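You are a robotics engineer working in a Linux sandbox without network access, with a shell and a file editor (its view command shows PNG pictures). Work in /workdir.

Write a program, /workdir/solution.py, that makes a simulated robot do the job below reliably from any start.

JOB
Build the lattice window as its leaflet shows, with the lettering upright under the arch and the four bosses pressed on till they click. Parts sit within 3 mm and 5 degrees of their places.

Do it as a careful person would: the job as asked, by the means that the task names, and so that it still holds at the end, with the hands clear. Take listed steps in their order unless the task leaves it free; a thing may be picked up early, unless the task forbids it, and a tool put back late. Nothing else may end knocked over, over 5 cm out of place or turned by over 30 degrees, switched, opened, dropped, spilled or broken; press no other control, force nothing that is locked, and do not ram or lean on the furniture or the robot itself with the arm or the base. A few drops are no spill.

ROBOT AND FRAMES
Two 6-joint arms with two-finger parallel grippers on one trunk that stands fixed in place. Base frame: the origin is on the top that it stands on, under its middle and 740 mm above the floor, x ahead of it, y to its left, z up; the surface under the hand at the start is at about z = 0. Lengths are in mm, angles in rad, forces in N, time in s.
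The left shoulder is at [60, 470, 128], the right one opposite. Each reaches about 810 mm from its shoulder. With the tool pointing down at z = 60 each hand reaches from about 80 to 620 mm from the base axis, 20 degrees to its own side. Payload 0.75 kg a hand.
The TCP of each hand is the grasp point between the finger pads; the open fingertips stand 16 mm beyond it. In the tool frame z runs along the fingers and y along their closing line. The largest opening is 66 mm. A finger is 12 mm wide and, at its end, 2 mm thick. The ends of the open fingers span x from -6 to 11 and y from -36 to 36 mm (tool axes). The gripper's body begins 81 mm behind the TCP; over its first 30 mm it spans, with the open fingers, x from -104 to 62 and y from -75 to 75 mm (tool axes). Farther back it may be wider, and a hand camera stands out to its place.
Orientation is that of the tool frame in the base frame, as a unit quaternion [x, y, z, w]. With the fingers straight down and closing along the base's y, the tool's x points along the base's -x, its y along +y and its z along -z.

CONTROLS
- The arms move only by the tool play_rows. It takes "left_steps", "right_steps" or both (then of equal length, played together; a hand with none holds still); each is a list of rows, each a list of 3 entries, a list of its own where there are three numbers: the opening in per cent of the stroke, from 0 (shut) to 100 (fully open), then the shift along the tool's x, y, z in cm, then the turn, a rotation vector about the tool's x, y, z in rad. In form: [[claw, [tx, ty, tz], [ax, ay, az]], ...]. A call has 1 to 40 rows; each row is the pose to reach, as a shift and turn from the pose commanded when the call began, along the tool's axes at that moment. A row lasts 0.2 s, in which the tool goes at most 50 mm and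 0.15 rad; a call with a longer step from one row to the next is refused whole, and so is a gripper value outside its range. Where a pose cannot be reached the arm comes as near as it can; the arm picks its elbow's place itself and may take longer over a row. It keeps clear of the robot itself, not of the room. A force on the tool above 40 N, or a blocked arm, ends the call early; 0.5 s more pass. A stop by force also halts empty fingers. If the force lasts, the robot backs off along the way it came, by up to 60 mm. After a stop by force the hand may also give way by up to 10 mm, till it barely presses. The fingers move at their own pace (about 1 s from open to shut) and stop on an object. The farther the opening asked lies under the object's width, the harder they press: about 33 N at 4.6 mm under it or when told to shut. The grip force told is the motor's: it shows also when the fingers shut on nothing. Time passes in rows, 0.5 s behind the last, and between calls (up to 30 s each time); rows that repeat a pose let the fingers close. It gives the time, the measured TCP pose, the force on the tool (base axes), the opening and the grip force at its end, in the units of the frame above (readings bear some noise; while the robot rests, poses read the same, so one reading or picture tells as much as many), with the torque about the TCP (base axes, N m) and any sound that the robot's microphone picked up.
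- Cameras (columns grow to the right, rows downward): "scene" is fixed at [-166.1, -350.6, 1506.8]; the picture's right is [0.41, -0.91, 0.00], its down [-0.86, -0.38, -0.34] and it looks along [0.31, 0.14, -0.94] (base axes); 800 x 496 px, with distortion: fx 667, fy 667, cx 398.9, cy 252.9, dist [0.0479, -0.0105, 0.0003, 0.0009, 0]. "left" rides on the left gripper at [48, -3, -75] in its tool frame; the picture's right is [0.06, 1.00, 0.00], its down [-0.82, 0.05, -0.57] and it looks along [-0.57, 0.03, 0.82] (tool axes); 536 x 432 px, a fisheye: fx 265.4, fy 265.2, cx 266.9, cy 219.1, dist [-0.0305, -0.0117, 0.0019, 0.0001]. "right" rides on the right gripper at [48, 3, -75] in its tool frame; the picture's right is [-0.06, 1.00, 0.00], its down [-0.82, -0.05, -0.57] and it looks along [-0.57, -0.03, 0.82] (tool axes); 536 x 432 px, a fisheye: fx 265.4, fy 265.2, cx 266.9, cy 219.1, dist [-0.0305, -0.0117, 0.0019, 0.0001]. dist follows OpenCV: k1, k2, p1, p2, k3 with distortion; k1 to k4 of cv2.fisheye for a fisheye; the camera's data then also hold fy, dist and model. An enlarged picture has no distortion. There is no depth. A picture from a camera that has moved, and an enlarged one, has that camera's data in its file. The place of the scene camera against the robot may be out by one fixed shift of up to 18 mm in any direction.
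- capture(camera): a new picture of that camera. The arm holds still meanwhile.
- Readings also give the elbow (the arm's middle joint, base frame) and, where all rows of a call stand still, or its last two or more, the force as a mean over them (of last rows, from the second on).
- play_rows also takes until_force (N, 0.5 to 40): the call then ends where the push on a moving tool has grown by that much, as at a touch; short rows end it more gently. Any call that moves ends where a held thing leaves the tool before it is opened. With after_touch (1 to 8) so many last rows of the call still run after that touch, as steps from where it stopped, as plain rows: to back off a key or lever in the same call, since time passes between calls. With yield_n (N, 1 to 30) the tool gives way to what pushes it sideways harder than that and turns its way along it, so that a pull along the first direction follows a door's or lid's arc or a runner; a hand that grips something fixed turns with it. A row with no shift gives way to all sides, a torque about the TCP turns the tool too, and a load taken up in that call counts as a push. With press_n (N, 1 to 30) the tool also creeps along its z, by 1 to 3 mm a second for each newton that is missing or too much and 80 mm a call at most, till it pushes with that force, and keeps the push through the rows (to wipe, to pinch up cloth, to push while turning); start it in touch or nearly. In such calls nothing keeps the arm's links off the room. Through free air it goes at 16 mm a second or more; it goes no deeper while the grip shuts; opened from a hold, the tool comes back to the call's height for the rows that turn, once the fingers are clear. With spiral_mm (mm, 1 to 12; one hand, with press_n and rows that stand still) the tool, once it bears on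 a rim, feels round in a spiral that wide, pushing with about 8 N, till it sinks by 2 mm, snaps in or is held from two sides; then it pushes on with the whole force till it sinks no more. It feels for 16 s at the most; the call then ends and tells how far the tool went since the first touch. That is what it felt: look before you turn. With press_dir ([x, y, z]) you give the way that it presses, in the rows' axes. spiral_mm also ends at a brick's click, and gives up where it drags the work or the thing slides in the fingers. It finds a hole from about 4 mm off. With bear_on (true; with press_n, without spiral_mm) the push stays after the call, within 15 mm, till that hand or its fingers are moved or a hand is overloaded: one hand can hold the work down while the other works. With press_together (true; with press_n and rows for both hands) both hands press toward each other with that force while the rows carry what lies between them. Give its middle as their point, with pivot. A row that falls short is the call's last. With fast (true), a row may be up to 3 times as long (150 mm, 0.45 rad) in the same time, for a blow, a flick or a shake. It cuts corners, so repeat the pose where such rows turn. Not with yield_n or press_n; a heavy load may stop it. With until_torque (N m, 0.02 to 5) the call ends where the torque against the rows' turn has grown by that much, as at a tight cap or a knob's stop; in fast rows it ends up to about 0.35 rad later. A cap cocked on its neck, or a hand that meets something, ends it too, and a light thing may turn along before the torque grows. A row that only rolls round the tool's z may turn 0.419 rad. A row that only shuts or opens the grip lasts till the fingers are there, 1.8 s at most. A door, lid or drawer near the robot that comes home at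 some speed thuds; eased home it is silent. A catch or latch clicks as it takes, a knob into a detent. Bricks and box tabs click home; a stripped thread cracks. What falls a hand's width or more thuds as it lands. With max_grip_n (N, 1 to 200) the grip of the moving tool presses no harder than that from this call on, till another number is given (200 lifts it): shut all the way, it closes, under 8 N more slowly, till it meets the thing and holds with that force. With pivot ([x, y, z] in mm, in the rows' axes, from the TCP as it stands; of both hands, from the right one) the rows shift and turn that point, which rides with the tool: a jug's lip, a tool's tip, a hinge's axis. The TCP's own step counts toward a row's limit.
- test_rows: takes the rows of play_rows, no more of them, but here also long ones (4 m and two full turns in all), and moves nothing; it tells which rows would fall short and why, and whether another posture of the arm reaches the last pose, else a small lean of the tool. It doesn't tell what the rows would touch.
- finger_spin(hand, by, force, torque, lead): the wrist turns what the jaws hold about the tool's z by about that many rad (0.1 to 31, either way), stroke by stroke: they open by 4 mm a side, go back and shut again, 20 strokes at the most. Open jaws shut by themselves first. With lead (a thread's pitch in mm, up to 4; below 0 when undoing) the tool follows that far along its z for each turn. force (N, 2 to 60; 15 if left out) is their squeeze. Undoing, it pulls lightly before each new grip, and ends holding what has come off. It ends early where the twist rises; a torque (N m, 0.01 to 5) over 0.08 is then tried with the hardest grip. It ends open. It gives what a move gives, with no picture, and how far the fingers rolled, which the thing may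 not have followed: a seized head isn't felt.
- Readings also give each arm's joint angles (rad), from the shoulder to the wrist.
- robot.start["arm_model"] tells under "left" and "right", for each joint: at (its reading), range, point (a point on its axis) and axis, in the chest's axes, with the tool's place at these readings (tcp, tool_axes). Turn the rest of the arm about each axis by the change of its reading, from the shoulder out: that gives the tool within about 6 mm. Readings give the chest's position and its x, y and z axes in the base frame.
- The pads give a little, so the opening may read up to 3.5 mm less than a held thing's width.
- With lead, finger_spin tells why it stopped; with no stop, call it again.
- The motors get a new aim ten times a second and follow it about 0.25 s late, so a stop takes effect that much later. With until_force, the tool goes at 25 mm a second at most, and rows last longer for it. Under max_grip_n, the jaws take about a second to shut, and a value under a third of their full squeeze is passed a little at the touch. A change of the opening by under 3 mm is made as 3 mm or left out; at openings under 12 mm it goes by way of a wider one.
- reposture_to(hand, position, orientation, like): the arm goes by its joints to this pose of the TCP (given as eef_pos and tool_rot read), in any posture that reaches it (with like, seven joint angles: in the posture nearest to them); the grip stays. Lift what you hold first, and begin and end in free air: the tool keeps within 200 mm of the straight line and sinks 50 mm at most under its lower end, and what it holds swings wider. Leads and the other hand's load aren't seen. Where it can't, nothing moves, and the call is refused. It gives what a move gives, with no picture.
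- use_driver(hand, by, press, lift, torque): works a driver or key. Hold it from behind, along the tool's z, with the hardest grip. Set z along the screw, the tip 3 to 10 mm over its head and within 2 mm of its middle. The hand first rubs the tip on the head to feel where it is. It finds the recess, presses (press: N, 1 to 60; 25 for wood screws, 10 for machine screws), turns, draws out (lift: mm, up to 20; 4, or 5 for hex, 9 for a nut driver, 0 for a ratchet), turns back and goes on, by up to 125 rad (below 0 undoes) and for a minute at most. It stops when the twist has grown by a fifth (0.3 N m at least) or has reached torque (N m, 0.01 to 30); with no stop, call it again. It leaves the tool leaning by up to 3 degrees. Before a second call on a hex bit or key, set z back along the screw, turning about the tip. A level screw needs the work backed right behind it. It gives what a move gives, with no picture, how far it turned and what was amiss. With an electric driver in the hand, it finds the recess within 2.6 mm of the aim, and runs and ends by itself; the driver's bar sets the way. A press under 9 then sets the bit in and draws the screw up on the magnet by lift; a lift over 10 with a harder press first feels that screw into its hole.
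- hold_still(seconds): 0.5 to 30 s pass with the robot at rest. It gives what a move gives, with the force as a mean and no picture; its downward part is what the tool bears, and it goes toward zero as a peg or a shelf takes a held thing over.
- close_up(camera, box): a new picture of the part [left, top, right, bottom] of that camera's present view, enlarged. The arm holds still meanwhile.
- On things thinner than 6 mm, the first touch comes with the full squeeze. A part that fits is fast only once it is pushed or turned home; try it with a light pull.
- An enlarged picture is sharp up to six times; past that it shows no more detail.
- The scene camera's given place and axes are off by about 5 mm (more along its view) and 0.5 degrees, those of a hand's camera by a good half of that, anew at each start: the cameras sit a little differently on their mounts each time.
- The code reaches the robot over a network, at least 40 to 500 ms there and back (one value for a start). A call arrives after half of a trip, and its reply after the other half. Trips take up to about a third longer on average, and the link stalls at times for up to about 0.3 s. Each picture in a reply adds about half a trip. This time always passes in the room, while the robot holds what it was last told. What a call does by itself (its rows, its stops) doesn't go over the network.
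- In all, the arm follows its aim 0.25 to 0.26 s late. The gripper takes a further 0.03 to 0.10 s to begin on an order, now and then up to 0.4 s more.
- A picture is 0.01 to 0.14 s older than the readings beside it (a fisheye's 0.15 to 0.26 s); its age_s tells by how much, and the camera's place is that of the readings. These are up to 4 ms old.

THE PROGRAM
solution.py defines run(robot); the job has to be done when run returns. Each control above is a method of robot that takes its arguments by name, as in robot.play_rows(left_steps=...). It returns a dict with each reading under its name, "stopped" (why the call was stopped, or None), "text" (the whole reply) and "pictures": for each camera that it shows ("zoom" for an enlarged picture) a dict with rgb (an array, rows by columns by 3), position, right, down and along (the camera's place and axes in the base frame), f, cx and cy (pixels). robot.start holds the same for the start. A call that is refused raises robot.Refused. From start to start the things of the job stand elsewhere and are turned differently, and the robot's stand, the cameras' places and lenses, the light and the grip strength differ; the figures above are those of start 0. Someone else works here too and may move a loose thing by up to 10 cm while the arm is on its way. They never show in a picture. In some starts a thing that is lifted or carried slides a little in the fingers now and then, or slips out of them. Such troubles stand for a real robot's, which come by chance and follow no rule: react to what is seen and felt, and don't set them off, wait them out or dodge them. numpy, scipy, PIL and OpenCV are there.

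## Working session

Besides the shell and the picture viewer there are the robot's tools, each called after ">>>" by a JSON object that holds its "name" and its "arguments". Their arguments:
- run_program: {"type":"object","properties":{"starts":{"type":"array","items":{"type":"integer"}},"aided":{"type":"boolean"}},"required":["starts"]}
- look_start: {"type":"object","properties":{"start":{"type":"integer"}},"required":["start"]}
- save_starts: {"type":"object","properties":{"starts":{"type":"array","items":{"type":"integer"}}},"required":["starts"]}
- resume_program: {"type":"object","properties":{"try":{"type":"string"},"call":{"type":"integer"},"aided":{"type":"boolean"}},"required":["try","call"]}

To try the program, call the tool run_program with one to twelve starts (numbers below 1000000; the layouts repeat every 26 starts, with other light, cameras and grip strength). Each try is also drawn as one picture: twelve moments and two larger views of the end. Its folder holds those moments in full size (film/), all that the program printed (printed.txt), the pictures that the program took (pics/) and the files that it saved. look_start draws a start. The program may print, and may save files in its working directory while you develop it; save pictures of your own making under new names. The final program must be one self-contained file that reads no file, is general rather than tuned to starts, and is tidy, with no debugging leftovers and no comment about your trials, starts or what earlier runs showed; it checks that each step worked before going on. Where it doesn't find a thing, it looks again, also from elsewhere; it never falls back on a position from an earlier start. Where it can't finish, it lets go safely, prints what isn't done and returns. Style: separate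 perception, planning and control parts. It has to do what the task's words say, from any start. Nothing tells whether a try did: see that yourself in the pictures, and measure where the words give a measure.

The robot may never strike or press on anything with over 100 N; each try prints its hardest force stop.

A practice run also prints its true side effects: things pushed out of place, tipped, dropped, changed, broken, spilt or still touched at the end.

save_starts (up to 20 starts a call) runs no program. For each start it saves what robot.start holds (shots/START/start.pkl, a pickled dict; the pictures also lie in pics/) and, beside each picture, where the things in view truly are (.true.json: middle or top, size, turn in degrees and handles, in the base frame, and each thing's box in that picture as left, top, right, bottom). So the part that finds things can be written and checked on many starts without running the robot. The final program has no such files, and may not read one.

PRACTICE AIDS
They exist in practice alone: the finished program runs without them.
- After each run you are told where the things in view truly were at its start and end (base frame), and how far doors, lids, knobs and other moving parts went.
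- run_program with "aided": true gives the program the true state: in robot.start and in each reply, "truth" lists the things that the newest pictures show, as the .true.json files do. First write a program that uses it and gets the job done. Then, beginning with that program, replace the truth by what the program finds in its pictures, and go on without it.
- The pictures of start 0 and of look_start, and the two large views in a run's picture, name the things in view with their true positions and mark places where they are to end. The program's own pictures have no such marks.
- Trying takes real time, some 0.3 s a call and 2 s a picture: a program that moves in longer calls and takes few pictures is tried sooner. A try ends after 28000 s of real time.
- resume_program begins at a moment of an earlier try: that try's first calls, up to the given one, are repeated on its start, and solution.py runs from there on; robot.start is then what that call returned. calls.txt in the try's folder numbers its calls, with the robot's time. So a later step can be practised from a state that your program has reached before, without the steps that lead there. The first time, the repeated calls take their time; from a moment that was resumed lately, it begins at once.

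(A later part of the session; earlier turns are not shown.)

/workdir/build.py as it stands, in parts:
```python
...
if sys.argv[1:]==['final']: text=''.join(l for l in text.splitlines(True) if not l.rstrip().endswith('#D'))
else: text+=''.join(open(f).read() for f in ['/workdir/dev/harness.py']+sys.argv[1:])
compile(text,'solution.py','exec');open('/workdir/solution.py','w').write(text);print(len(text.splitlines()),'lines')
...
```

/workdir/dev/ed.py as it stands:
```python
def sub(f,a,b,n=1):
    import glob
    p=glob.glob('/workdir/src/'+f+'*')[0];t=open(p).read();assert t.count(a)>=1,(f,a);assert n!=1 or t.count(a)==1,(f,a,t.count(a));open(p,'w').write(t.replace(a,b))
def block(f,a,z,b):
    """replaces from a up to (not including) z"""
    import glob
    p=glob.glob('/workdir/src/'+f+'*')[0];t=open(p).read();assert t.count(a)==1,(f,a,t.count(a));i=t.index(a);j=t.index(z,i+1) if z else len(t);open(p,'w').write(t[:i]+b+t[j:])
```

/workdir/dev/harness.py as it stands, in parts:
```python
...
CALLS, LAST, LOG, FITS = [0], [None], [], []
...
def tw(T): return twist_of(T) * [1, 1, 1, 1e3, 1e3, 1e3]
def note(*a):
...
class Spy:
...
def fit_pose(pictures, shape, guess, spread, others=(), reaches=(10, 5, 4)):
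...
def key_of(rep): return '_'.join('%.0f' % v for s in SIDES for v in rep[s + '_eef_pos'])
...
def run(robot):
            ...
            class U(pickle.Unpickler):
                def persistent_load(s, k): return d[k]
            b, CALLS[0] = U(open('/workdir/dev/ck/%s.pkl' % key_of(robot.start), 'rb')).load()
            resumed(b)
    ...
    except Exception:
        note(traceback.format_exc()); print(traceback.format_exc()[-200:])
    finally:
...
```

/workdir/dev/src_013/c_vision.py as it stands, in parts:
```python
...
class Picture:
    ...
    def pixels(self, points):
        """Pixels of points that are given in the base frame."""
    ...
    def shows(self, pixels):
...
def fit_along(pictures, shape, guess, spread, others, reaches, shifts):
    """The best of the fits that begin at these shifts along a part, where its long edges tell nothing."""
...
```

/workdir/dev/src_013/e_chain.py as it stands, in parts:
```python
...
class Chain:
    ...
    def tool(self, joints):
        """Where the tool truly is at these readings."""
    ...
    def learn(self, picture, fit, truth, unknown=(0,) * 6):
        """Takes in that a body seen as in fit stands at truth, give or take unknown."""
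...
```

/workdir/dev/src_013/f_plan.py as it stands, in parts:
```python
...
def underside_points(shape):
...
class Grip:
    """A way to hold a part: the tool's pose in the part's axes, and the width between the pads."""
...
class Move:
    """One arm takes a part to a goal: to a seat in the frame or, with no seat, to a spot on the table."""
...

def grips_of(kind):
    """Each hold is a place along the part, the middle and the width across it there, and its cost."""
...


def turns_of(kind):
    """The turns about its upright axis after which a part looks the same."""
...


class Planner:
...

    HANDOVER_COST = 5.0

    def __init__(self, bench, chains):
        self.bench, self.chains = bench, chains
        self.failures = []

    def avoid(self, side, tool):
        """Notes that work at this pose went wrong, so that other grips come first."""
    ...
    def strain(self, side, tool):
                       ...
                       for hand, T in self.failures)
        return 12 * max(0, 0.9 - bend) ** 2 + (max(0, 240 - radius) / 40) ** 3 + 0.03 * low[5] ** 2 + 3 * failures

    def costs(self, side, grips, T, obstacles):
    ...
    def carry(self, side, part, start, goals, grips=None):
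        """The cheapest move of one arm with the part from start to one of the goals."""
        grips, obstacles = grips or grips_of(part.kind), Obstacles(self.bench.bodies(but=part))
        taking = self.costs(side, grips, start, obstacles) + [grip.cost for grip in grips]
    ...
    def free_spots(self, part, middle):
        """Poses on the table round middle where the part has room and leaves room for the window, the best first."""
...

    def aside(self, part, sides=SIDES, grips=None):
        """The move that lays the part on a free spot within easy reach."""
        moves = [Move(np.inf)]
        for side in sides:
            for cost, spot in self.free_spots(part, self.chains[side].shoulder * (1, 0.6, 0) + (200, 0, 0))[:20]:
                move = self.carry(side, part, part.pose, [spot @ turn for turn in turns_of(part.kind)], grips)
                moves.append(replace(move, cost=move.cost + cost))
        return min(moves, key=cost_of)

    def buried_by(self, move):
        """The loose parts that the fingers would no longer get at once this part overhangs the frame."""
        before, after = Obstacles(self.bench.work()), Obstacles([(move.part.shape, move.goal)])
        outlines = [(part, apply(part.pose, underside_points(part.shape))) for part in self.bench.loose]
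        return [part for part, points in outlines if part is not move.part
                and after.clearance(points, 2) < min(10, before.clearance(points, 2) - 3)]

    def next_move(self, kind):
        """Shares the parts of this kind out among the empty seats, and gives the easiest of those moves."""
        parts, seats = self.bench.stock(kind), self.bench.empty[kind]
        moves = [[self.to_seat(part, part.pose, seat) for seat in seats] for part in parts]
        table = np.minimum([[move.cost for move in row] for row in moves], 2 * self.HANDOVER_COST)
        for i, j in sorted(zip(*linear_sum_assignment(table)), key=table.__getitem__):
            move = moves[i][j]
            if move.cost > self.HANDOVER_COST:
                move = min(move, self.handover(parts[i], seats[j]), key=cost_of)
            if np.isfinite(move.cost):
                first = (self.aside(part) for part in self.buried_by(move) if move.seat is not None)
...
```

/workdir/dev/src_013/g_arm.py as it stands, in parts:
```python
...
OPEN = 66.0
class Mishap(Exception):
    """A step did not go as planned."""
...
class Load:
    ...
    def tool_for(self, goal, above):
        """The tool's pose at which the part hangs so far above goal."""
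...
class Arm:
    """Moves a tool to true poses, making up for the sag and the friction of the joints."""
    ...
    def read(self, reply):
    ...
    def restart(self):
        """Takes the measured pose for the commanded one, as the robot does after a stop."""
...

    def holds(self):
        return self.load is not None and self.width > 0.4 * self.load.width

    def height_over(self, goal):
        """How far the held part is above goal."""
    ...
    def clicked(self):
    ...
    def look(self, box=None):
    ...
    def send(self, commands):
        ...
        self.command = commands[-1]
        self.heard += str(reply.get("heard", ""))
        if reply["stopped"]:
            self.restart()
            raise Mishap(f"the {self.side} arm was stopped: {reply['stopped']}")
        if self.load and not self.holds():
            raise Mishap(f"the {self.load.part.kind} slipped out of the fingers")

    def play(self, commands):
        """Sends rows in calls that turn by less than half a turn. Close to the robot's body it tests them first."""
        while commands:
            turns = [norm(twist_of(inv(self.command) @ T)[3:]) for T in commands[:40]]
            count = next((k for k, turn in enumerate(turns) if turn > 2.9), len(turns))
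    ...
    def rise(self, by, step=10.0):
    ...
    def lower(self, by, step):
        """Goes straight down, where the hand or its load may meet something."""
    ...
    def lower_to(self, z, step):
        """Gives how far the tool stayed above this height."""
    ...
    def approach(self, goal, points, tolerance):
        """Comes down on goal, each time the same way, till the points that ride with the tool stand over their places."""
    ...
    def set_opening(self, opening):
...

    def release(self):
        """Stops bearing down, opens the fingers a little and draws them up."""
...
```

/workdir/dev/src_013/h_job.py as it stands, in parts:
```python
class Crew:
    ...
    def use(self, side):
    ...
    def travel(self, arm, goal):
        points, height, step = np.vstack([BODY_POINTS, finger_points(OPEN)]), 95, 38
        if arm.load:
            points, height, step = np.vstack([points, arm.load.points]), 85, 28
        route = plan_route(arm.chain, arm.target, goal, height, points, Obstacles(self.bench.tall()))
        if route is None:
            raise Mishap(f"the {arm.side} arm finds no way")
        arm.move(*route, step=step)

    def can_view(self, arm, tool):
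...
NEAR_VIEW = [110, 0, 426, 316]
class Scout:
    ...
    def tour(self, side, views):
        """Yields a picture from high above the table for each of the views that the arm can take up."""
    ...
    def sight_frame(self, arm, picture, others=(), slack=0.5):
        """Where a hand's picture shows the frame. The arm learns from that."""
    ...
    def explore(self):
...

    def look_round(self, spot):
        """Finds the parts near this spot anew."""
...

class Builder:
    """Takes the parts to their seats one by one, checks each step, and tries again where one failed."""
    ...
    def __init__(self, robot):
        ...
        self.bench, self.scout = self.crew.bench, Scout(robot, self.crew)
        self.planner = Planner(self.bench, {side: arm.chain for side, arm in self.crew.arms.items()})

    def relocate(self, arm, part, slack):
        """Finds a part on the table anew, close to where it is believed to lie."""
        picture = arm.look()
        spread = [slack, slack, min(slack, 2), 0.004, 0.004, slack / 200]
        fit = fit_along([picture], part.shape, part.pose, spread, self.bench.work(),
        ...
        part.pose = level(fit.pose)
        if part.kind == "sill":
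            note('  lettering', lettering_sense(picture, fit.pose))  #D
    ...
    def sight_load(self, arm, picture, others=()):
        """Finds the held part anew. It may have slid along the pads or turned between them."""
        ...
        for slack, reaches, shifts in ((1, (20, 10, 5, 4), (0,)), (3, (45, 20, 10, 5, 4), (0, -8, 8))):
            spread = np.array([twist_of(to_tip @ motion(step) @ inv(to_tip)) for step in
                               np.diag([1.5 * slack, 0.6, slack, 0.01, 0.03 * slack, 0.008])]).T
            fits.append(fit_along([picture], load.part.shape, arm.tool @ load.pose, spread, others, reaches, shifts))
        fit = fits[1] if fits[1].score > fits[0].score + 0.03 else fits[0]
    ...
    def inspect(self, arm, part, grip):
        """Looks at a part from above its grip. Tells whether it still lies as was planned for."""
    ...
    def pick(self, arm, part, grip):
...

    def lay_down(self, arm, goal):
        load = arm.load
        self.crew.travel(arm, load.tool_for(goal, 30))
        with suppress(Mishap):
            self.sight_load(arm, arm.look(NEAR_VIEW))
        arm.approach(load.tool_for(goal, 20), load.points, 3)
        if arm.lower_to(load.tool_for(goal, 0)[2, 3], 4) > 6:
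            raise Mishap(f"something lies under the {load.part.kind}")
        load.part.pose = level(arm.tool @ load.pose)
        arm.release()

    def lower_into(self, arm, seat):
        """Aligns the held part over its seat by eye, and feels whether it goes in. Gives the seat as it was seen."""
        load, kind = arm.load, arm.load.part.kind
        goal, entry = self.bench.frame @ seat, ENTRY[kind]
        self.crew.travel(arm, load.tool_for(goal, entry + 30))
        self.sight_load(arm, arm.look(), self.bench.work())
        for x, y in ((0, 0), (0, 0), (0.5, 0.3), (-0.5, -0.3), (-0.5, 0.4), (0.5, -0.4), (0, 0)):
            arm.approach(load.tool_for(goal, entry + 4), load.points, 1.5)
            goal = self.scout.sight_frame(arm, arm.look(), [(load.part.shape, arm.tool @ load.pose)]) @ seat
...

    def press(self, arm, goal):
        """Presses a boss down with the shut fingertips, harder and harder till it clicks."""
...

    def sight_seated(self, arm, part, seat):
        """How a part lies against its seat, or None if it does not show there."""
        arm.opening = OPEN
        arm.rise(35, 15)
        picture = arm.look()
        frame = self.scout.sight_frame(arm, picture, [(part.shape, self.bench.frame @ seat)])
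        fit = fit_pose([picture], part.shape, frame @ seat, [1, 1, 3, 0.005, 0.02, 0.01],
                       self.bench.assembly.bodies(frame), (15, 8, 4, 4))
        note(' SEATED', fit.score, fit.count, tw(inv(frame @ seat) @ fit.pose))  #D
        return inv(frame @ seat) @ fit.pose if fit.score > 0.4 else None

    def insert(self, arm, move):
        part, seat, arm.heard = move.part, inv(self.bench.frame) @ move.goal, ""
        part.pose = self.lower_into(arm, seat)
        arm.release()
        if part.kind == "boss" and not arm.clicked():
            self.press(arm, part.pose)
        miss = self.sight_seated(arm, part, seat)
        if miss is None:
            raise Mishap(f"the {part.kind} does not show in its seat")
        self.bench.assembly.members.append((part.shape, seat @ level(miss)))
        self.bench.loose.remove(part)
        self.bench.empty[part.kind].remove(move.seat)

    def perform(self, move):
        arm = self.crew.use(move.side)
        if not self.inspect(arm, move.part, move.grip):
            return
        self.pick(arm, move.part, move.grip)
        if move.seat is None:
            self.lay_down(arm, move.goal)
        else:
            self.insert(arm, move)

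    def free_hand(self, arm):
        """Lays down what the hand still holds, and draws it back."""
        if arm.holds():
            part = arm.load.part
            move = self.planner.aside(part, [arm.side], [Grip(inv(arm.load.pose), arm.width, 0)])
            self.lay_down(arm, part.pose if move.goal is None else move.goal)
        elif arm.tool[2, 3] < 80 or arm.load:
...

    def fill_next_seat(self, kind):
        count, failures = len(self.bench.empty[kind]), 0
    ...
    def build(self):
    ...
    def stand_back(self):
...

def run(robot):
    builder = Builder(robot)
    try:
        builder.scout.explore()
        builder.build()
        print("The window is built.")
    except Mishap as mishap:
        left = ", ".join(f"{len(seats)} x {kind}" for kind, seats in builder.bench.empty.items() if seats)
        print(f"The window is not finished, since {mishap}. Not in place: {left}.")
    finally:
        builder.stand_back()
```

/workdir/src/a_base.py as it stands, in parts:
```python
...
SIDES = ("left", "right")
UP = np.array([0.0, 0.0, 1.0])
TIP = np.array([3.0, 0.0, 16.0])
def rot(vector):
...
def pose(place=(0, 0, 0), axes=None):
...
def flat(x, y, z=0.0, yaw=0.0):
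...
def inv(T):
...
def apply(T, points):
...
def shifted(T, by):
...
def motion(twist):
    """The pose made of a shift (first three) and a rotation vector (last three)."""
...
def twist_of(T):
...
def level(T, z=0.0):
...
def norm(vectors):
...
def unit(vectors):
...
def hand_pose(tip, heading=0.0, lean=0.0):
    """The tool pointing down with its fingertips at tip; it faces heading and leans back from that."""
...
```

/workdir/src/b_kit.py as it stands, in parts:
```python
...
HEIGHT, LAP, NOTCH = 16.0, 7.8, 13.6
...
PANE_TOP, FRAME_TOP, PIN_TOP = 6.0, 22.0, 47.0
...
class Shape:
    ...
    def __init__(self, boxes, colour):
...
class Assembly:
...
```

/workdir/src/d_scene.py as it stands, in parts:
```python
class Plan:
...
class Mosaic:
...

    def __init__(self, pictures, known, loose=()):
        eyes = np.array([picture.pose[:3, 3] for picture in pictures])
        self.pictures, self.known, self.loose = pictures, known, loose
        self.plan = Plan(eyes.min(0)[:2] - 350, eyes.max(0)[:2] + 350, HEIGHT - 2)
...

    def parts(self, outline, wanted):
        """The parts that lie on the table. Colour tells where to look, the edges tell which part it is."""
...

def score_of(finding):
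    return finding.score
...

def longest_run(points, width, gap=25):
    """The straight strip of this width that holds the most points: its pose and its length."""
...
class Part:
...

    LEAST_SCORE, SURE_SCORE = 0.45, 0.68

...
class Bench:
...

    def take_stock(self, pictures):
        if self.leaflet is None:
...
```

```bash
cd /workdir && cat > dev/p1.py <<'E'
exec(open('/workdir/dev/ed.py').read())
block('d','    def take_stock(self, pictures):',None,'''    def take_stock(self, pictures, lost=None):
        """Updates the loose parts. A lost part that is not on the bare table is sought round its last place."""
        if self.leaflet is None:
            mosaic = Mosaic(pictures, self.fixtures())
            self.outline = mosaic.table_outline(self.frame[:3, 3], self.outline)
            self.leaflet = mosaic.leaflet(self.outline)
        mosaic = Mosaic(pictures, self.fixtures(), self.loose)
        found = mosaic.parts(self.outline, [kind for kind in SEATS if self.empty[kind]])
        self.loose = found + [old for old in self.loose if not any(map(old.is_at, found))]
        if lost and lost.kind in self.lacking():
            places = [level(lost.pose) @ flat(x, y) for x in (0, -16, 16) for y in range(-24, 25, 12)]
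            places += [level(self.frame @ SEATS[lost.kind][seat]) for seat in self.empty[lost.kind]]
            seated = [Part(lost.kind, T) for shape, T in self.work() if shape is SHAPES[lost.kind]]
            part = mosaic.identify([Part(lost.kind, T) for T in places], self.loose + seated)
            note('  lost', part and (part.quarters, round(part.score, 2), tw(part.pose)))  #D
            self.loose += [part] if part else []


''')
# planning
block('f','def grips_of(kind):','def turns_of','''ANY_HEADING = np.arange(16) * np.pi / 8

# The ways to stand the shut fingertips on a boss. A leaning hand would push sideways and jam it on its pin.
PRESSES = [Grip(hand_pose(HEIGHT * UP, heading, lean), 0, 80 * lean ** 2)
           for heading in ANY_HEADING for lean in (0, 0.1, 0.2)]


def grips_of(part):
    """Each hold is a place along the part, the middle and the width across it there, and its cost."""
    bar = HEIGHT if part.quarters == 1 else 12
    holds = {"long bar": [(0, 0, bar, 0), (38, 0, bar, 1.5)],
             "flowered bar": [(19, 0, bar, 0), (55, 0, bar, 3)],
             "jamb": [(0, 0, 26, 0), (25, 0, 26, 1), (50, 0, 26, 4)],
             "sill": [(0, 0, 26, 0), (25, 0, 26, 1), (50, 0, 26, 4)],
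             "lintel": [(0, 12, 50, 0), (63, 0, 26, 5)],
             "boss": [(0, 0, 22, 0)]}[part.kind]
    headings, above = (ANY_HEADING, 3.2) if part.kind == "boss" else ((0, np.pi), 4.5)
    return [Grip(hand_pose((x, y, above + 4 * lean), heading, lean), width, cost + 15 * lean ** 2)
            for along, y, width, cost in holds for x in sorted({-along, along})
            for heading in headings for lean in (0, 0.15, 0.28, 0.4)]


''')
sub('f','grips or grips_of(part.kind)','grips or grips_of(part)')
sub('f','''    HANDOVER_COST = 5.0
''','''    HANDOVER_COST = 5.0
    # How far the hand can roll to the side with its fingertips on the table.
    ROLL = 0.9
''')
sub('f','''        return 12 * max(0, 0.9 - bend) ** 2 + (max(0, 240 - radius) / 40) ** 3 + 0.03 * low[5] ** 2 + 3 * failures
''','''        stretch = 12 * max(0, 0.9 - bend) ** 2 + 40 * max(0, 0.6 - low[4]) ** 2
        return stretch + (max(0, 240 - radius) / 40) ** 3 + 0.03 * low[5] ** 2 + 0.3 * low[3] ** 4 + 3 * failures
''')
block('f','    def aside(self','    def buried_by','''    def aside(self, part, sides=SIDES, grips=None):
        """The move that lays the part on a free spot. One that has tipped over is set on its edge, to be tipped back."""
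        edge = pose((0, part.shape.high[1], 0))
        roll = edge @ pose(axes=rot((-self.ROLL if part.quarters else 0, 0, 0))) @ inv(edge)
        best = Move(np.inf)
        for side in sides:
            spots = self.free_spots(part, self.chains[side].shoulder * (1, 0.6, 0) + (200, 0, 0))
            for k, (cost, spot) in enumerate(spots[::1 + len(spots) // 150]):
                if best.cost < k / 15:
                    break
                move = self.carry(side, part, part.pose, [spot @ turn @ roll for turn in turns_of(part.kind)], grips)
                best = min(best, replace(move, cost=move.cost + cost), key=cost_of)
        return best

    def press(self, boss, side):
        """The way to press a boss home; with the arm on this side, unless the other does it much better."""
        moves = [self.carry(hand, boss, boss.pose, [boss.pose], PRESSES) for hand in SIDES]
        return min(moves, key=lambda move: move.cost + (move.side != side))

''')
sub('f','''        """Shares the parts of this kind out among the empty seats, and gives the easiest of those moves."""
''','''        """Shares the parts of this kind out among the empty seats, and gives the easiest of those moves.

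        Parts that lie on top of others or have tipped over are put right first.
        """
        for part in sorted(self.bench.loose, key=lambda part: -part.pose[2, 3]):
            if part.perched or part.quarters:
                move = self.aside(part)
                return move if np.isfinite(move.cost) else None
''')
# control
block('g','    def release(self):',None,'''    def release(self, play=10.0, sideways=0.0):
        """Stops bearing down, opens the fingers a little and draws them away: by sideways, and then up."""
        self.load = None
        self.lower(min(0.0, (self.target - self.tool)[2, 3]), 10)
        self.set_opening(max(self.opening, self.width + play))
        if np.any(sideways):
            self.move(shifted(self.target, sideways), step=3, free=False)
        self.rise(25, 6)


''')
sub('g','''        self.heard += str(reply.get("heard", ""))
        if reply["stopped"]:
            self.restart()
            raise Mishap(f"the {self.side} arm was stopped: {reply['stopped']}")
        if self.load and not self.holds():
            raise Mishap(f"the {self.load.part.kind} slipped out of the fingers")
''','''        self.heard += str(reply.get("heard", ""))
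        if reply["stopped"]:
            self.restart()
        if self.load and self.width < 0.4 * self.load.width:
            load, self.load = self.load, None
            load.part.pose = self.tool @ load.pose
            note('SLIP', load.part.pose[:3, 3])  #D
            raise Mishap(f"the {load.part.kind} slipped out of the fingers")
        if reply["stopped"]:
            raise Mishap(f"the {self.side} arm was stopped: {reply['stopped']}")
''')
sub('g','''    def holds(self):
        return self.load is not None and self.width > 0.4 * self.load.width

''','')
# job
sub('h','''        arm.move(*route, step=step)
''','''        if arm.load:
            arm.move(route.pop(0), step=15)
        arm.move(*route, step=step)
''')
block('h','    def look_round(self, spot):','class Builder','''    def look_for(self, part):
        """Forgets where a part was believed to lie, and finds the parts round that place anew."""
        self.bench.loose.remove(part)
        arm = min(self.crew.arms.values(), key=lambda arm: norm(part.pose[:3, 3] - arm.chain.shoulder))
        x, y, _ = part.pose[:3, 3] - arm.chain.shoulder
        bearing = -np.sign(arm.chain.shoulder[1]) * np.arctan2(y, x)
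        views = [(bearing, min(np.hypot(x, y), 490), turn) for turn in (-1.3, 0, 1.3)]
        pictures = list(self.tour(arm.side, views))
        if pictures:
            self.bench.take_stock(pictures, part)


''')
block('h','        spread = [slack, slack, min(slack, 2)','        if part.kind == "sill":','''        fit = fit_along([picture], part.shape, part.pose, part.spread(slack), self.bench.work(),
                        (30, 15, 5, 4) if slack > 2 else (10, 5, 4), (0, -2 * slack, 2 * slack))
        note('  part', fit.score, fit.count, tw(inv(part.pose) @ fit.pose))  #D
        if fit.score < Part.LEAST_SCORE:
            raise Mishap(f"the {part.kind} is not where it was")
        if part.kind != "boss" and not part.perched:
            arm.chain.learn(picture, fit, level(fit.pose), (100, 100, 0.3, 0.02, 0.002, 1))
        part.pose = settle(fit.pose) if part.perched else level(fit.pose)
''')
sub('h','''            spread = np.array([twist_of(to_tip @ motion(step) @ inv(to_tip)) for step in
                               np.diag([1.5 * slack, 0.6, slack, 0.01, 0.03 * slack, 0.008])]).T
''','''            pivot = 0.01 if load.part.kind == "boss" else 0.03 * slack
            spread = np.array([twist_of(to_tip @ motion(step) @ inv(to_tip)) for step in
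                               np.diag([1.5 * slack, 0.6, slack, 0.01, pivot, 0.008])]).T
''')
block('h','    def lay_down(self, arm, goal):','    def lower_into','''    def lay_down(self, arm, goal):
        """Sets the held part on the table. If it stands on its edge there, the upper finger strokes it over."""
        load = arm.load
        self.crew.travel(arm, load.tool_for(goal, 30))
        with suppress(Mishap):
            self.sight_load(arm, arm.look(NEAR_VIEW))
        arm.approach(load.tool_for(goal, 20), load.points, 3)
        if arm.lower_to(load.tool_for(goal, 0)[2, 3], 4) > 6:
            raise Mishap(f"something lies under the {load.part.kind}")
        load.part.pose = level(arm.tool @ load.pose)
        if load.part.quarters:
            note('  on edge', tw(inv(goal) @ arm.tool @ load.pose), arm.height_over(goal))  #D
            arm.lower(4, 2)
            note('  on edge', tw(inv(goal) @ arm.tool @ load.pose), arm.height_over(goal))  #D
            arm.release(5, 18 * goal[:3, 2] * (1, 1, 0) + 5 * UP)
        else:
            arm.release()

''')
block('h','    def press(self, arm, goal):','    def fill_next_seat','''    def sight_seated(self, arm, part, seat):
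        """Finds a part in its seat or with an end on the rim. Gives its pose in the seat's axes."""
        picture = arm.look()
        frame = self.scout.sight_frame(arm, picture, [(part.shape, self.bench.frame @ seat)])
        rim = 0 if part.kind == "boss" else ENTRY[part.kind] / 2
        guesses = [pose(abs(z) * UP, rot((0, z / part.shape.high[0], 0))) for z in sorted({-rim, 0, rim})]
        fit = max((fit_pose([picture], part.shape, frame @ seat @ guess, [1, 1, 3, 0.005, 0.02, 0.01],
                            self.bench.assembly.bodies(frame), (15, 8, 4, 4)) for guess in guesses), key=score_of)
        note(' SEATED', fit.score, fit.count, tw(inv(frame @ seat) @ fit.pose))  #D
        if fit.score < 0.4:
            raise Mishap(f"the {part.kind} does not show in its seat")
        part.pose = fit.pose
        return inv(frame @ seat) @ fit.pose

    def press(self, arm, boss, seat):
        """Presses a boss down with the shut fingertips, harder and harder. Tells whether it clicked."""
        for _ in range(3):
            boss.pose = self.bench.frame @ seat
            move = self.planner.press(boss, arm.side)
            if arm.clicked() or move.grip is None:
                break
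            arm = self.crew.use(move.side)
            arm.opening, arm.heard = OPEN, ""
            self.planner.avoid(arm.side, boss.pose @ move.grip.tool)
            self.crew.travel(arm, shifted(boss.pose @ move.grip.tool, 35 * UP))
            touch = self.scout.sight_frame(arm, arm.look(), [(boss.shape, boss.pose)]) @ seat @ move.grip.tool
            arm.set_opening(0)
            arm.approach(shifted(touch, 6 * UP), TIP[None], 0.7)
            with suppress(Mishap):
                while not arm.clicked() and (touch - arm.target)[2, 3] < 40 and (touch - arm.tool)[2, 3] < 5:
                    arm.lower(2.5, 2.5)
                    note('  press', apply(arm.tool, TIP) - apply(touch, TIP), LAST[0][arm.side + '_contact_force'])  #D
            arm.move(shifted(touch, 15 * UP), step=6)
        return arm.clicked()

    def insert(self, arm, move):
        """Puts the held part in its seat. If it stays on the rim it counts as loose, and is taken off again."""
        part, seat, arm.heard = move.part, inv(self.bench.frame) @ move.goal, ""
        part.pose = self.lower_into(arm, seat)
        arm.release()
        arm.opening = OPEN
        arm.rise(35, 15)
        miss = self.sight_seated(arm, part, seat)
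        if apply(miss, underside_points(part.shape))[:, 2].max() > 9:
            note('UNSEATED')  #D
            return
        if part.kind == "boss" and not self.press(arm, part, seat):
            self.faults.append("a boss has not clicked")
        self.bench.assembly.members.append((part.shape, seat @ level(miss)))
        self.bench.loose.remove(part)
        self.bench.empty[part.kind].remove(move.seat)

    def perform(self, move):
        arm = self.crew.use(move.side)
        if not self.inspect(arm, move.part, move.grip):
            return
        self.pick(arm, move.part, move.grip)
        if move.seat is None:
            self.lay_down(arm, move.goal)
        else:
            self.insert(arm, move)
        if move.part.quarters:
            self.scout.look_for(move.part)

    def free_hand(self, arm):
        """Lays down what the hand still holds, and draws it back."""
        for _ in range(4):
            if arm.load:
                part = arm.load.part
                move = self.planner.aside(part, [arm.side], [Grip(inv(arm.load.pose), arm.width, 0)])
                goal = part.pose if move.goal is None else move.goal
                self.planner.avoid(arm.side, arm.load.tool_for(goal, 0))
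                with suppress(Mishap):
                    self.lay_down(arm, goal)
        if arm.load or arm.tool[2, 3] < 80:
            arm.release()

    def recover(self, move):
        """After a mishap: frees the hand, and finds out where the part is now."""
        arm = self.crew.arms[move.side]
        self.planner.avoid(move.side, (move.goal if arm.load else move.part.pose) @ move.grip.tool)
        arm.look()  #D
        self.free_hand(arm)
        if move.part in self.bench.loose:
            with suppress(Mishap):
                self.scout.look_for(move.part)

''')
sub('h','''for side, arm in self.crew.arms.items()})
''','''for side, arm in self.crew.arms.items()})
        self.faults = []
''')
block('h','def run(robot):',None,'''def run(robot):
    builder = Builder(robot)
    try:
        builder.scout.explore()
        builder.build()
    except Mishap as mishap:
        left = ", ".join(f"{len(seats)} x {kind}" for kind, seats in builder.bench.empty.items() if seats)
        builder.faults.append(f"{mishap}; not in place: {left}")
    finally:
        builder.stand_back()
    print(f"The window is not finished: {'; '.join(builder.faults)}." if builder.faults else "The window is built.")
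''')
E
tail -5 src/d_scene.py; head -4 src/e_chain.py; tail -4 src/g_arm.py; head -3 src/h_job.py; python3 dev/p1.py && python3 build.py; cat dev/u4.py; grep -n "CHECKPOINT\|MISHAP\|MOVE" runs/013_start26/notes.txt | head -14
```

```text
            self.leaflet = mosaic.leaflet(self.outline)
        found = Mosaic(pictures, self.fixtures()).parts(self.outline, [kind for kind in SEATS if self.empty[kind]])
        self.loose = found + [old for old in self.loose if not any(map(old.is_at, found))]


# ======================================================================================
# Planning
# ======================================================================================

        self.set_opening(max(self.opening, self.width + 10))
        self.rise(25, 6)


class Crew:
    """Both arms, of which one works while the other waits over its own side of the table."""

1918 lines
from load import *
def load_survey(s,cal=False):
    d='/workdir/runs/011_start%d'%s
    o=pickle.load(open(d+'/survey.pkl','rb'));_,F=pickle.load(open(d+'/log.pkl','rb'))
    pics=[pic_of(d,r) for r in o['pics']]
    if cal: pics+=[pic_of(d,f['pics'][0]) for f in F if f['pics'][0][3]][3:10]
    return o,pics
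if __name__=='__main__':
  ims=[]
  for s in (0,24):
    o,pics=load_survey(s)
    plan=Plan((-100,-850),(800,850),14)
    tot=0;acc=0;t0=time.time()
    for p in pics:
        rgb,shown=plan.view(p);ray=plan.points-p.pose[:3,3];steep=-unit(ray)[...,2]
        w=shown*(steep>.55)*steep**6
        r,y=hues(rgb);L=np.log(rgb.sum(-1)+10)
        wood=(w>0)&(abs(r-.27)<.15)&(abs(y-.34)<.15)
        if wood.sum()<2000:continue
        f=np.dstack([r,y,L]);m=np.median(f[wood],0);print(m,wood.sum())
        acc=acc+w[...,None]*(f-m);tot=tot+w
    f=acc/np.maximum(tot,1e-9)[...,None];print(time.time()-t0)
    for k,g in enumerate((300,700,200)): ims.append(np.repeat(np.clip(100+g*f[::-1,::-1,k:k+1],0,255).astype(np.uint8),3,2))
  mont([ims[i] for i in (0,3,1,4,2,5)],'a.jpg',2,850)
55:114 CHECKPOINT t 293.10 cpu 68.79
56:114 MOVE long bar right 1.28 seat 2 from [129.6 114.8] to [ 337.6 -116.8] grip -38.00 0.15
64:128 MISHAP the right arm was stopped: stopped in row 6 (right hand): the held thing left the tool; the commanded pose is now the measured one
75:146 CHECKPOINT t 346.40 cpu 78.86
76:146 MOVE long bar right 1.28 seat 2 from [154.2 110.6] to [ 337.6 -116.8] grip -38.00 0.15
78:151 MISHAP the long bar is not where it was
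90:163 CHECKPOINT t 393.10 cpu 91.31
91:163 MOVE long bar left 1.33 seat 0 from [229.8 252.1] to [ 261.6 -113.7] grip 38.00 0.15
111:189 CHECKPOINT t 438.90 cpu 93.84
112:189 MOVE long bar right 1.38 seat 2 from [153.6 110.6] to [ 337.6 -116.8] grip 0.00 0.28
120:201 MISHAP the long bar is not where it was
130:215 CHECKPOINT t 501.30 cpu 104.49
131:215 MOVE long bar right 1.58 seat 2 from [153.8 110.7] to [ 337.6 -116.8] grip -38.00 0.00
133:220 MISHAP the long bar is not where it was
```

```bash
cd /workdir && cat > dev/r1.py <<'E'
def resumed(b):
    b.faults=[]
    rel=Arm.release
    def release(s,play=10.,sideways=0.):
        if np.any(sideways): s.look(NEAR_VIEW)
        rel(s,play,sideways)
        if np.any(sideways): s.look(NEAR_VIEW)
    Arm.release=release
    try: b.fill_next_seat('long bar')
    finally: b.stand_back()
E
python3 build.py dev/r1.py; cd dev; python3 t6.py 0 3 5 6 24
```

```text
1928 lines
0 16 12s loR1 loL2 loL3(o38,l0.15) flR0 flR0 flR0 flR0 jaR0 jaR0 siL2 liL>5 liR0 boR0 boR0 boR0 boR1
3 16 9s loL2 loR2(o38,l0.15) loL3(o38,l0.15) flR0 flR0 flR0 flR1 jaR0 jaR0 siL1 liL>5 liR0 boR0 boR0 boR0 boR1
5 17 9s loL0 loL0 loL4 flL1 flR1 flL4(o55,l0.15) flR>5 flL0 jaR0 jaR>7 jaL0 siL0 liL0 boR0 boL1 boR1 boL5(o0,l0.40)
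6 20 19s loL0 loL0 loL2 flR1 flL1 flR>5 flL0 flR>5 flL0 jaR0 jaR>5 jaL0 siL0 boL>0 liL0 boR0 boL0 boR1 boR>5 boL0
24 18 19s loL0 loL0 loL2 flR0 flR0 flL1 flR1 jaR0 jaR>8 jaL0 siL0 boR>0 liL0 boR0 boR0 boL3(o0,l0.40) boR>5 boL0
```

>>> {"name": "resume_program", "arguments": {"try": "013_start26", "call": 146}}

```text
start 26: the program ran to its end; ended at 347 s after 0 calls; force stops 0; side effects: none; picture: runs/014_start26/film.png
truly, at the start (base frame, mm): long lattice bar middle [141.0, 124.0, 8.0], turned 99.0 degrees; long lattice bar middle [235.0, 265.0, 8.0], turned -63.0 degrees; long lattice bar middle [315.0, 143.0, 8.0], turned 90.0 degrees; flowered lattice bar middle [265.0, -320.0, 8.0], turned 12.0 degrees; flowered lattice bar middle [123.0, -134.0, 8.0], turned 155.0 degrees; flowered lattice bar middle [480.0, -147.0, 8.0], turned -107.0 degrees; flowered lattice bar middle [270.0, -408.0, 8.0], turned -2.0 degrees; window jamb middle [294.0, -473.0, 8.0], turned -6.0 degrees; window jamb middle [198.0, -631.0, 8.0], turned -63.0 degrees; window sill middle [383.0, 245.0, 8.0], turned 92.0 degrees; arched lintel middle [448.0, 253.0, 8.0], turned -88.0 degrees; corner boss middle [552.0, -470.0, 8.0], turned 141.0 degrees; corner boss middle [349.0, -619.0, 8.0], turned -49.0 degrees; corner boss middle [390.0, -332.0, 8.0], turned -71.0 degrees; corner boss middle [456.0, -566.0, 8.0], turned -36.0 degrees
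truly, at the end (base frame, mm): long lattice bar middle [168.0, 121.0, 6.0], turned 103.0 degrees; long lattice bar middle [235.0, 265.0, 8.0], turned -63.0 degrees; long lattice bar middle [315.0, 143.0, 8.0], turned 90.0 degrees; flowered lattice bar middle [265.0, -320.0, 8.0], turned 12.0 degrees; flowered lattice bar middle [123.0, -134.0, 8.0], turned 155.0 degrees; flowered lattice bar middle [480.0, -147.0, 8.0], turned -107.0 degrees; flowered lattice bar middle [270.0, -408.0, 8.0], turned -2.0 degrees; window jamb middle [294.0, -473.0, 8.0], turned -6.0 degrees; window jamb middle [198.0, -631.0, 8.0], turned -63.0 degrees; window sill middle [383.0, 245.0, 8.0], turned 92.0 degrees; arched lintel middle [448.0, 253.0, 8.0], turned -88.0 degrees; corner boss middle [552.0, -470.0, 8.0], turned 141.0 degrees; corner boss middle [349.0, -619.0, 8.0], turned -49.0 degrees; corner boss middle [390.0, -332.0, 8.0], turned -71.0 degrees; corner boss middle [456.0, -566.0, 8.0], turned -36.0 degrees; window frame middle [320.0, -100.0, 24.0], turned -90.0 degrees
t), 'rb')).load()
                    ~~~~^^^^^^^^^^^^^^^^^^^^^^^^^^^^^^^^^^^^^^^^^^^^^^^^^^^^^^
FileNotFoundError: [Errno 2] No such file or directory: '/workdir/dev/ck/162_105_212_355_-452_229.pkl'
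```

```bash
cd /workdir && ls dev/ck | grep "^16[0-9]_10"; ls dev/ck | wc -l; sed -n 143,149p runs/013_start26/calls.txt | cut -c1-120; ls -la dev/ck | head -5; cat runs/014_start26/notes.txt | tail -3
```

```text
162_105_212_355_-453_228.pkl
129
143 332.6 s test_rows
144 336.4 s play_rows
145 336.6 s capture
146 346.4 s hold_still
147 347.0 s test_rows
148 353.0 s play_rows
149 353.2 s test_rows
total 5732
drwxr-xr-x 2 agent agent 12288 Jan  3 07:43 .
drwxr-xr-x 5 agent agent  4096 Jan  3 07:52 ..
-rw-r--r-- 1 agent agent 26426 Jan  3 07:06 121_256_218_317_-458_223.pkl
-rw-r--r-- 1 agent agent 26426 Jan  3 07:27 122_256_218_319_-456_223.pkl
                    ~~~~^^^^^^^^^^^^^^^^^^^^^^^^^^^^^^^^^^^^^^^^^^^^^^^^^^^^^^
FileNotFoundError: [Errno 2] No such file or directory: '/workdir/dev/ck/162_105_212_355_-452_229.pkl'
```

```bash
cd /workdir && python3 - <<'E'
p='dev/harness.py';t=open(p).read()
t=t.replace("b, CALLS[0] = U(open('/workdir/dev/ck/%s.pkl' % key_of(robot.start), 'rb')).load()","""num = lambda k: np.array(k.split('_'), float)
            near = [f for f in glob.glob('/workdir/dev/ck/*.pkl') if abs(num(os.path.basename(f)[:-4]) - num(key_of(robot.start))).max() < 1.5]
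            b, CALLS[0] = U(open(max(near, key=os.path.getmtime), 'rb')).load()""")
t=t.replace("note(traceback.format_exc()); print(traceback.format_exc()[-200:])","note(traceback.format_exc()); print('CRASH', traceback.format_exc()[-100:])")
open(p,'w').write(t)
E
python3 build.py dev/r1.py
```

```text
1930 lines
```

>>> {"name": "resume_program", "arguments": {"try": "013_start26", "call": 146}}

```text
start 26: the program ran to its end; ended at 917 s after 168 calls; force stops 0; side effects: none; picture: runs/015_start26/film.png
truly, at the start (base frame, mm): long lattice bar middle [141.0, 124.0, 8.0], turned 99.0 degrees; long lattice bar middle [235.0, 265.0, 8.0], turned -63.0 degrees; long lattice bar middle [315.0, 143.0, 8.0], turned 90.0 degrees; flowered lattice bar middle [265.0, -320.0, 8.0], turned 12.0 degrees; flowered lattice bar middle [123.0, -134.0, 8.0], turned 155.0 degrees; flowered lattice bar middle [480.0, -147.0, 8.0], turned -107.0 degrees; flowered lattice bar middle [270.0, -408.0, 8.0], turned -2.0 degrees; window jamb middle [294.0, -473.0, 8.0], turned -6.0 degrees; window jamb middle [198.0, -631.0, 8.0], turned -63.0 degrees; window sill middle [383.0, 245.0, 8.0], turned 92.0 degrees; arched lintel middle [448.0, 253.0, 8.0], turned -88.0 degrees; corner boss middle [552.0, -470.0, 8.0], turned 141.0 degrees; corner boss middle [349.0, -619.0, 8.0], turned -49.0 degrees; corner boss middle [390.0, -332.0, 8.0], turned -71.0 degrees; corner boss middle [456.0, -566.0, 8.0], turned -36.0 degrees
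truly, at the end (base frame, mm): long lattice bar middle [168.0, 121.0, 6.0], turned 103.0 degrees; long lattice bar middle [235.0, 265.0, 8.0], turned -63.0 degrees; long lattice bar middle [315.0, 143.0, 8.0], turned 90.0 degrees; flowered lattice bar middle [265.0, -320.0, 8.0], turned 12.0 degrees; flowered lattice bar middle [123.0, -134.0, 8.0], turned 155.0 degrees; flowered lattice bar middle [480.0, -147.0, 8.0], turned -107.0 degrees; flowered lattice bar middle [270.0, -408.0, 8.0], turned -2.0 degrees; window jamb middle [294.0, -473.0, 8.0], turned -6.0 degrees; window jamb middle [198.0, -631.0, 8.0], turned -63.0 degrees; window sill middle [383.0, 245.0, 8.0], turned 92.0 degrees; arched lintel middle [448.0, 253.0, 8.0], turned -88.0 degrees; corner boss middle [552.0, -470.0, 8.0], turned 141.0 degrees; corner boss middle [349.0, -619.0, 8.0], turned -49.0 degrees; corner boss middle [390.0, -332.0, 8.0], turned -71.0 degrees; corner boss middle [456.0, -566.0, 8.0], turned -36.0 degrees; window frame middle [320.0, -100.0, 24.0], turned -90.0 degrees
Trying again, since the long bar is not where it was.
Trying again, since the boss is not where it was.
Trying again, since the boss is not where it was.
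Trying again, since the long bar is not where it was.
Trying again, since the boss is not where it was.
Trying again, since the boss is not where it was.
Trying again, since the boss is not where it was.
Trying again, since the boss is not where it was.
CRASH ap(f"too many tries with a {kind} failed")
<run_path>.Mishap: too many tries with a long bar failed
```

```bash
cd /workdir && cut -c1-150 runs/015_start26/notes.txt | grep -v appr | head -70
```

```text
147 CHECKPOINT t 347.60 cpu 0.65
147 MOVE long bar right 1.39 seat 2 from [154.2 110.6] to [ 337.6 -116.8] grip 0.00 0.28
152   part 0.37 194.05 [-0.3 -0.7 -3.6 0.3 1.6 -3.5]
152 MISHAP the long bar is not where it was
164   blob ('lintel', 0, np.float64(0.64), array([431., 232.,   0.])) 206.00
164   blob ('sill', 0, np.float64(0.76), array([376., 226.,   0.])) 191.35
164   blob ('boss', 0, np.float64(0.45), array([ 166., -174.,    0.])) 34.78
164   blob ('boss', 0, np.float64(0.5), array([ 44., -98.,  16.])) 29.34
164   blob None 23.05
164   blob None 22.33
164   blob ('long bar', 0, np.float64(0.71), array([306., 126.,   0.])) 204.00
164   blob ('long bar', 1, np.float64(0.78), array([156., 110.,   0.])) 202.38
164   blob ('long bar', 0, np.float64(0.79), array([230., 252.,   0.])) 205.04
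164   blob ('flowered bar', 0, np.float64(0.74), array([ 102., -143.,    0.])) 105.87
165 CHECKPOINT t 399.10 cpu 16.93
165 MOVE boss left 1.61 seat None from [ 43.7 -98.2] to [520. 262.] grip 0.00 0.00
168   part 0.27 83.00 [ 0.1 4.6 -1. -39.2 -8. 0. ]
168 MISHAP the boss is not where it was
181   blob ('jamb', 0, np.float64(0.66), array([ 258., -486.,    0.])) 126.44
181   blob ('boss', 0, np.float64(0.58), array([ 276., -410.,   19.])) 82.39
181   blob ('boss', 0, np.float64(0.54), array([ 207., -405.,   14.])) 62.13
181   blob ('boss', 0, np.float64(0.47), array([ 255., -418.,    0.])) 32.03
181   blob ('boss', 0, np.float64(0.53), array([310., 132.,   0.])) 26.00
181   blob ('boss', 0, np.float64(0.48), array([303.,  37.,   0.])) 30.17
181   blob ('boss', 0, np.float64(0.56), array([296.,  85.,  11.])) 26.05
181   blob ('boss', 0, np.float64(0.45), array([ 163., -411.,    0.])) 26.05
181   blob ('boss', 0, np.float64(0.46), array([ 202., -324.,   18.])) 22.01
181   blob ('boss', 0, np.float64(0.5), array([ 444., -175.,    9.])) 16.09
181   blob ('long bar', 1, np.float64(0.76), array([157., 113.,   0.])) 199.65
181   blob ('flowered bar', 2, np.float64(0.78), array([307., 109.,   0.])) 50.04
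181   blob ('flowered bar', 0, np.float64(0.78), array([ 102., -141.,    0.])) 148.47
181   blob ('flowered bar', 0, np.float64(0.76), array([ 236., -333.,    0.])) 84.00
182 CHECKPOINT t 467.50 cpu 51.61
249   blob ('lintel', 0, np.float64(0.8), array([430., 233.,   0.])) 298.00
249   blob ('sill', 0, np.float64(0.81), array([376., 227.,   0.])) 264.00
249   blob ('jamb', 0, np.float64(0.82), array([ 259., -487.,    0.])) 111.92
249   blob ('jamb', 0, np.float64(0.83), array([ 156., -640.,    0.])) 86.30
249   blob ('boss', 0, np.float64(0.86), array([ 515., -494.,    0.])) 26.12
249   blob ('boss', 0, np.float64(0.85), array([ 416., -586.,    0.])) 25.25
249   blob ('boss', 0, np.float64(0.79), array([ 360., -349.,    0.])) 25.18
249   blob ('boss', 0, np.float64(0.82), array([ 307., -635.,    0.])) 22.34
249   blob ('long bar', 1, np.float64(0.81), array([156., 110.,   0.])) 215.38
249   blob ('long bar', 0, np.float64(0.67), array([305., 129.,   0.])) 214.00
249   blob ('long bar', 0, np.float64(0.76), array([227., 254.,   0.])) 207.94
249   blob ('flowered bar', 0, np.float64(0.75), array([ 457., -168.,    0.])) 174.54
249   blob ('flowered bar', 0, np.float64(0.71), array([ 235., -332.,    0.])) 119.99
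249   blob ('flowered bar', 0, np.float64(0.77), array([ 237., -421.,    0.])) 120.76
249   blob ('flowered bar', 0, np.float64(0.76), array([ 102., -141.,    0.])) 81.99
249 MOVE boss right 0.11 seat None from [ 276.4 -410. ] to [ 240. -282.] grip 0.00 0.00
252   part 0.28 84.00 [ -5.1 8.7 -0.6 -18.9 1.6 0. ]
252 MISHAP the boss is not where it was
259   blob ('boss', 0, np.float64(0.9), array([ 513., -494.,    0.])) 28.18
259   blob ('boss', 0, np.float64(0.85), array([ 415., -586.,    0.])) 26.20
259   blob ('boss', 0, np.float64(0.76), array([ 360., -349.,    0.])) 24.87
259   blob ('boss', 0, np.float64(0.82), array([ 307., -635.,    0.])) 25.84
259   blob ('long bar', 2, np.float64(0.71), array([ 484., -161.,   92.])) 70.71
259   blob None 63.60
259   blob ('flowered bar', 0, np.float64(0.74), array([ 235., -332.,    0.])) 83.19
259   blob ('flowered bar', 0, np.float64(0.66), array([ 237., -421.,    0.])) 80.00
260 CHECKPOINT t 661.60 cpu 97.71
260 MOVE long bar right 0.87 seat None from [ 484.4 -161.3] to [ 360. -284.2] grip 0.00 0.15
262   part 0.25 102.95 [-3.9 16.6 1.3 11.9 -8.8 33.4]
262 MISHAP the long bar is not where it was
269   blob ('jamb', 0, np.float64(0.53), array([ 259., -487.,    0.])) 171.58
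269   blob ('lintel', 0, np.float64(0.62), array([431., 229.,   0.])) 82.00
269   blob ('boss', 0, np.float64(0.86), array([ 515., -493.,    0.])) 27.69
269   blob ('boss', 0, np.float64(0.74), array([ 361., -350.,    0.])) 23.41
269   blob ('boss', 0, np.float64(0.47), array([ 183., -412.,    0.])) 28.00
269   blob ('boss', 0, np.float64(0.47), array([ 228., -405.,   17.])) 26.00
269   blob None 18.00
```

```bash
cd /workdir && cat > dev/p1.py <<'E'
exec(open('/workdir/dev/ed.py').read())
block('d','    def parts(self, outline, wanted):','def score_of','''    def parts(self, outline, wanted, loose):
        """Parts of these kinds, other than the loose ones. Colour tells where to look, edges tell what it is."""
        red = ndimage.binary_fill_holes(ndimage.binary_closing(self.red > 0.35, iterations=2))
        brass, pine = ndimage.gaussian_filter(self.yellow, 2) > 0.23, ndimage.gaussian_filter(self.yellow, 1) > 0.06
        on_table, found = outline.depth(self.plan.points) > 0, []
        for mask, width, least, kinds in ((red, 26, 1300, ("jamb", "sill", "lintel")), (brass, 24, 150, ("boss",)),
                                          (pine, 16, 800, ("long bar", "flowered bar"))):
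            kinds = [kind for kind in kinds if kind in wanted]
            for blob in self.plan.blobs(ndimage.binary_opening(mask & on_table, iterations=2), least):
                for _ in range(5 if kinds else 0):
                    for part in loose + found:
                        blob = blob[~beside(blob, part.pose, part.shape.low - 8, part.shape.high + 8)]
                    if len(blob) * Plan.CELL ** 2 < least:
                        break
                    run, length = longest_run(blob, width, gap=40)
                    guesses = [Part(kind, T) for kind in kinds for T in placings(kind, run, length)]
                    best = self.identify(guesses, loose + found)
                    note('  blob', best.kind, best.quarters, best.score, best.pose[:3, 3], length)  #D
                    if best.score > Part.FAIR_SCORE:
                        found.append(best)
                    else:
                        blob = blob[~beside(blob, run, (-length / 2, -width), (length / 2, width))]
        return found

    def identify(self, guesses, taken):
        """The part that fits best near these guesses and is none of those taken."""
        def best_of(trials):
            fits = [part for part in map(self.examine, trials) if not any(map(part.is_at, taken))]
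            return max(fits + [best], key=score_of)

        best = guesses[0]
        best = best_of(guesses)
        if best.score < Part.SURE_SCORE:
            best = best_of(way for guess in guesses for way in self.landings(guess))
        return best_of(replace(best, pose=best.pose @ flat(x, 0)) for x in (-12, 12))

    def landings(self, guess):
        """The ways in which a part may lie after a fall: on any of its sides, and on top of other things."""
        for quarters, shape in enumerate(POSTURES[guess.kind]):
            for turn in (0, np.pi) if quarters == 1 else (0,):
                yield Part(guess.kind, come_to_rest(shape, guess.pose @ flat(0, 0, 0, turn), self.ground), quarters)

    def examine(self, guess):
        """Fits a part to the two pictures that show its place best. What neither shows lowers its score."""
        def shown(picture):
            return picture.shows(picture.pixels(points))

        def quality(picture):
            rays = picture.pose[:3, 3] - points
            return (shown(picture) * unit(rays)[:, 2] ** 2 / np.maximum(norm(rays), 250)).sum()

        points, fits = apply(guess.pose, underside_points(guess.shape)), []
        pictures = sorted(self.pictures, key=quality)[-2:]
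        for picture in pictures:
            reaches = (max(round(10 * picture.focal[0] / norm((picture.pose - guess.pose)[:3, 3])), 10), 7, 4)
            fits.append(fit_pose([picture], guess.shape, guess.pose, guess.spread(3.5), self.known, reaches))
        score = np.average([fit.score for fit in fits], weights=[fit.count + 1e-6 for fit in fits])
        share = np.any([shown(picture) for picture in pictures], axis=0).mean()
        return replace(guess, pose=settle(fits[-1].pose), score=score * min(1, share + 0.15))


''')
sub('d','''    def __init__(self, pictures, known, loose=()):
''','''    def __init__(self, pictures, known, ground=()):
        """The known bodies are left out; those of the ground are what a fallen part may lie on."""
''')
sub('d','''self.known, self.loose = pictures, known, loose''','''self.known, self.ground = pictures, known, ground''')
sub('d','def longest_run(points, width, gap=25):','def longest_run(points, width, gap):')
sub('d','LEAST_SCORE, SURE_SCORE = 0.45, 0.68','LEAST_SCORE, FAIR_SCORE, SURE_SCORE = 0.45, 0.52, 0.68')
block('d','    def take_stock(self',None,'''    def take_stock(self, pictures, lost=None):
        """Seeks the parts that are lacking. A lost one that its colour doesn't give away may lie on the window."""
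        if self.leaflet is None:
            mosaic = Mosaic(pictures, self.fixtures())
            self.outline = mosaic.table_outline(self.frame[:3, 3], self.outline)
            self.leaflet = mosaic.leaflet(self.outline)
        mosaic = Mosaic(pictures, self.fixtures(), [body for body in self.bodies() if body[0].high[2] <= PIN_TOP])
        found = mosaic.parts(self.outline, self.lacking(), self.loose)
        if lost and not found:
            places = [level(lost.pose) @ flat(x, y) for x in (0, -16, 16) for y in range(-24, 25, 12)]
            places += [level(self.frame @ SEATS[lost.kind][seat]) for seat in self.empty[lost.kind]]
            seated = [Part(lost.kind, T) for _, T in self.work()[1:]]
            found = [mosaic.identify([Part(lost.kind, T) for T in places], self.loose + seated)]
            note('  lost', found[0].quarters, found[0].score, tw(found[0].pose))  #D
        for part in sorted(found, key=score_of, reverse=True):
            if part.score > Part.FAIR_SCORE and part.kind in self.lacking():
                self.loose.append(part)


''')
E
python3 dev/p1.py && python3 build.py dev/r1.py; cat runs/013*/notes.txt | grep " blob" | awk '{n=NF; for(i=1;i<=NF;i++) if ($i ~ /^0\.[0-9][0-9]$/) {print $3, $i; break}}' | sort | uniq -c | awk '$3>0.4 && $3<0.64' | tr '\n' ';' | tr -s ' '
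```

```text
1933 lines
 7 boss 0.41; 2 boss 0.42; 3 boss 0.43; 1 boss 0.44; 3 boss 0.45; 3 boss 0.46; 2 boss 0.47; 3 boss 0.48; 1 flowered 0.48; 1 flowered 0.49; 1 flowered 0.60; 1 jamb 0.60; 1 lintel 0.59; 10 lintel 0.63; 2 long 0.44; 1 long 0.47; 1 long 0.51; 4 long 0.52; 4 long 0.53; 1 long 0.54; 1 long 0.55; 1 long 0.61;
```

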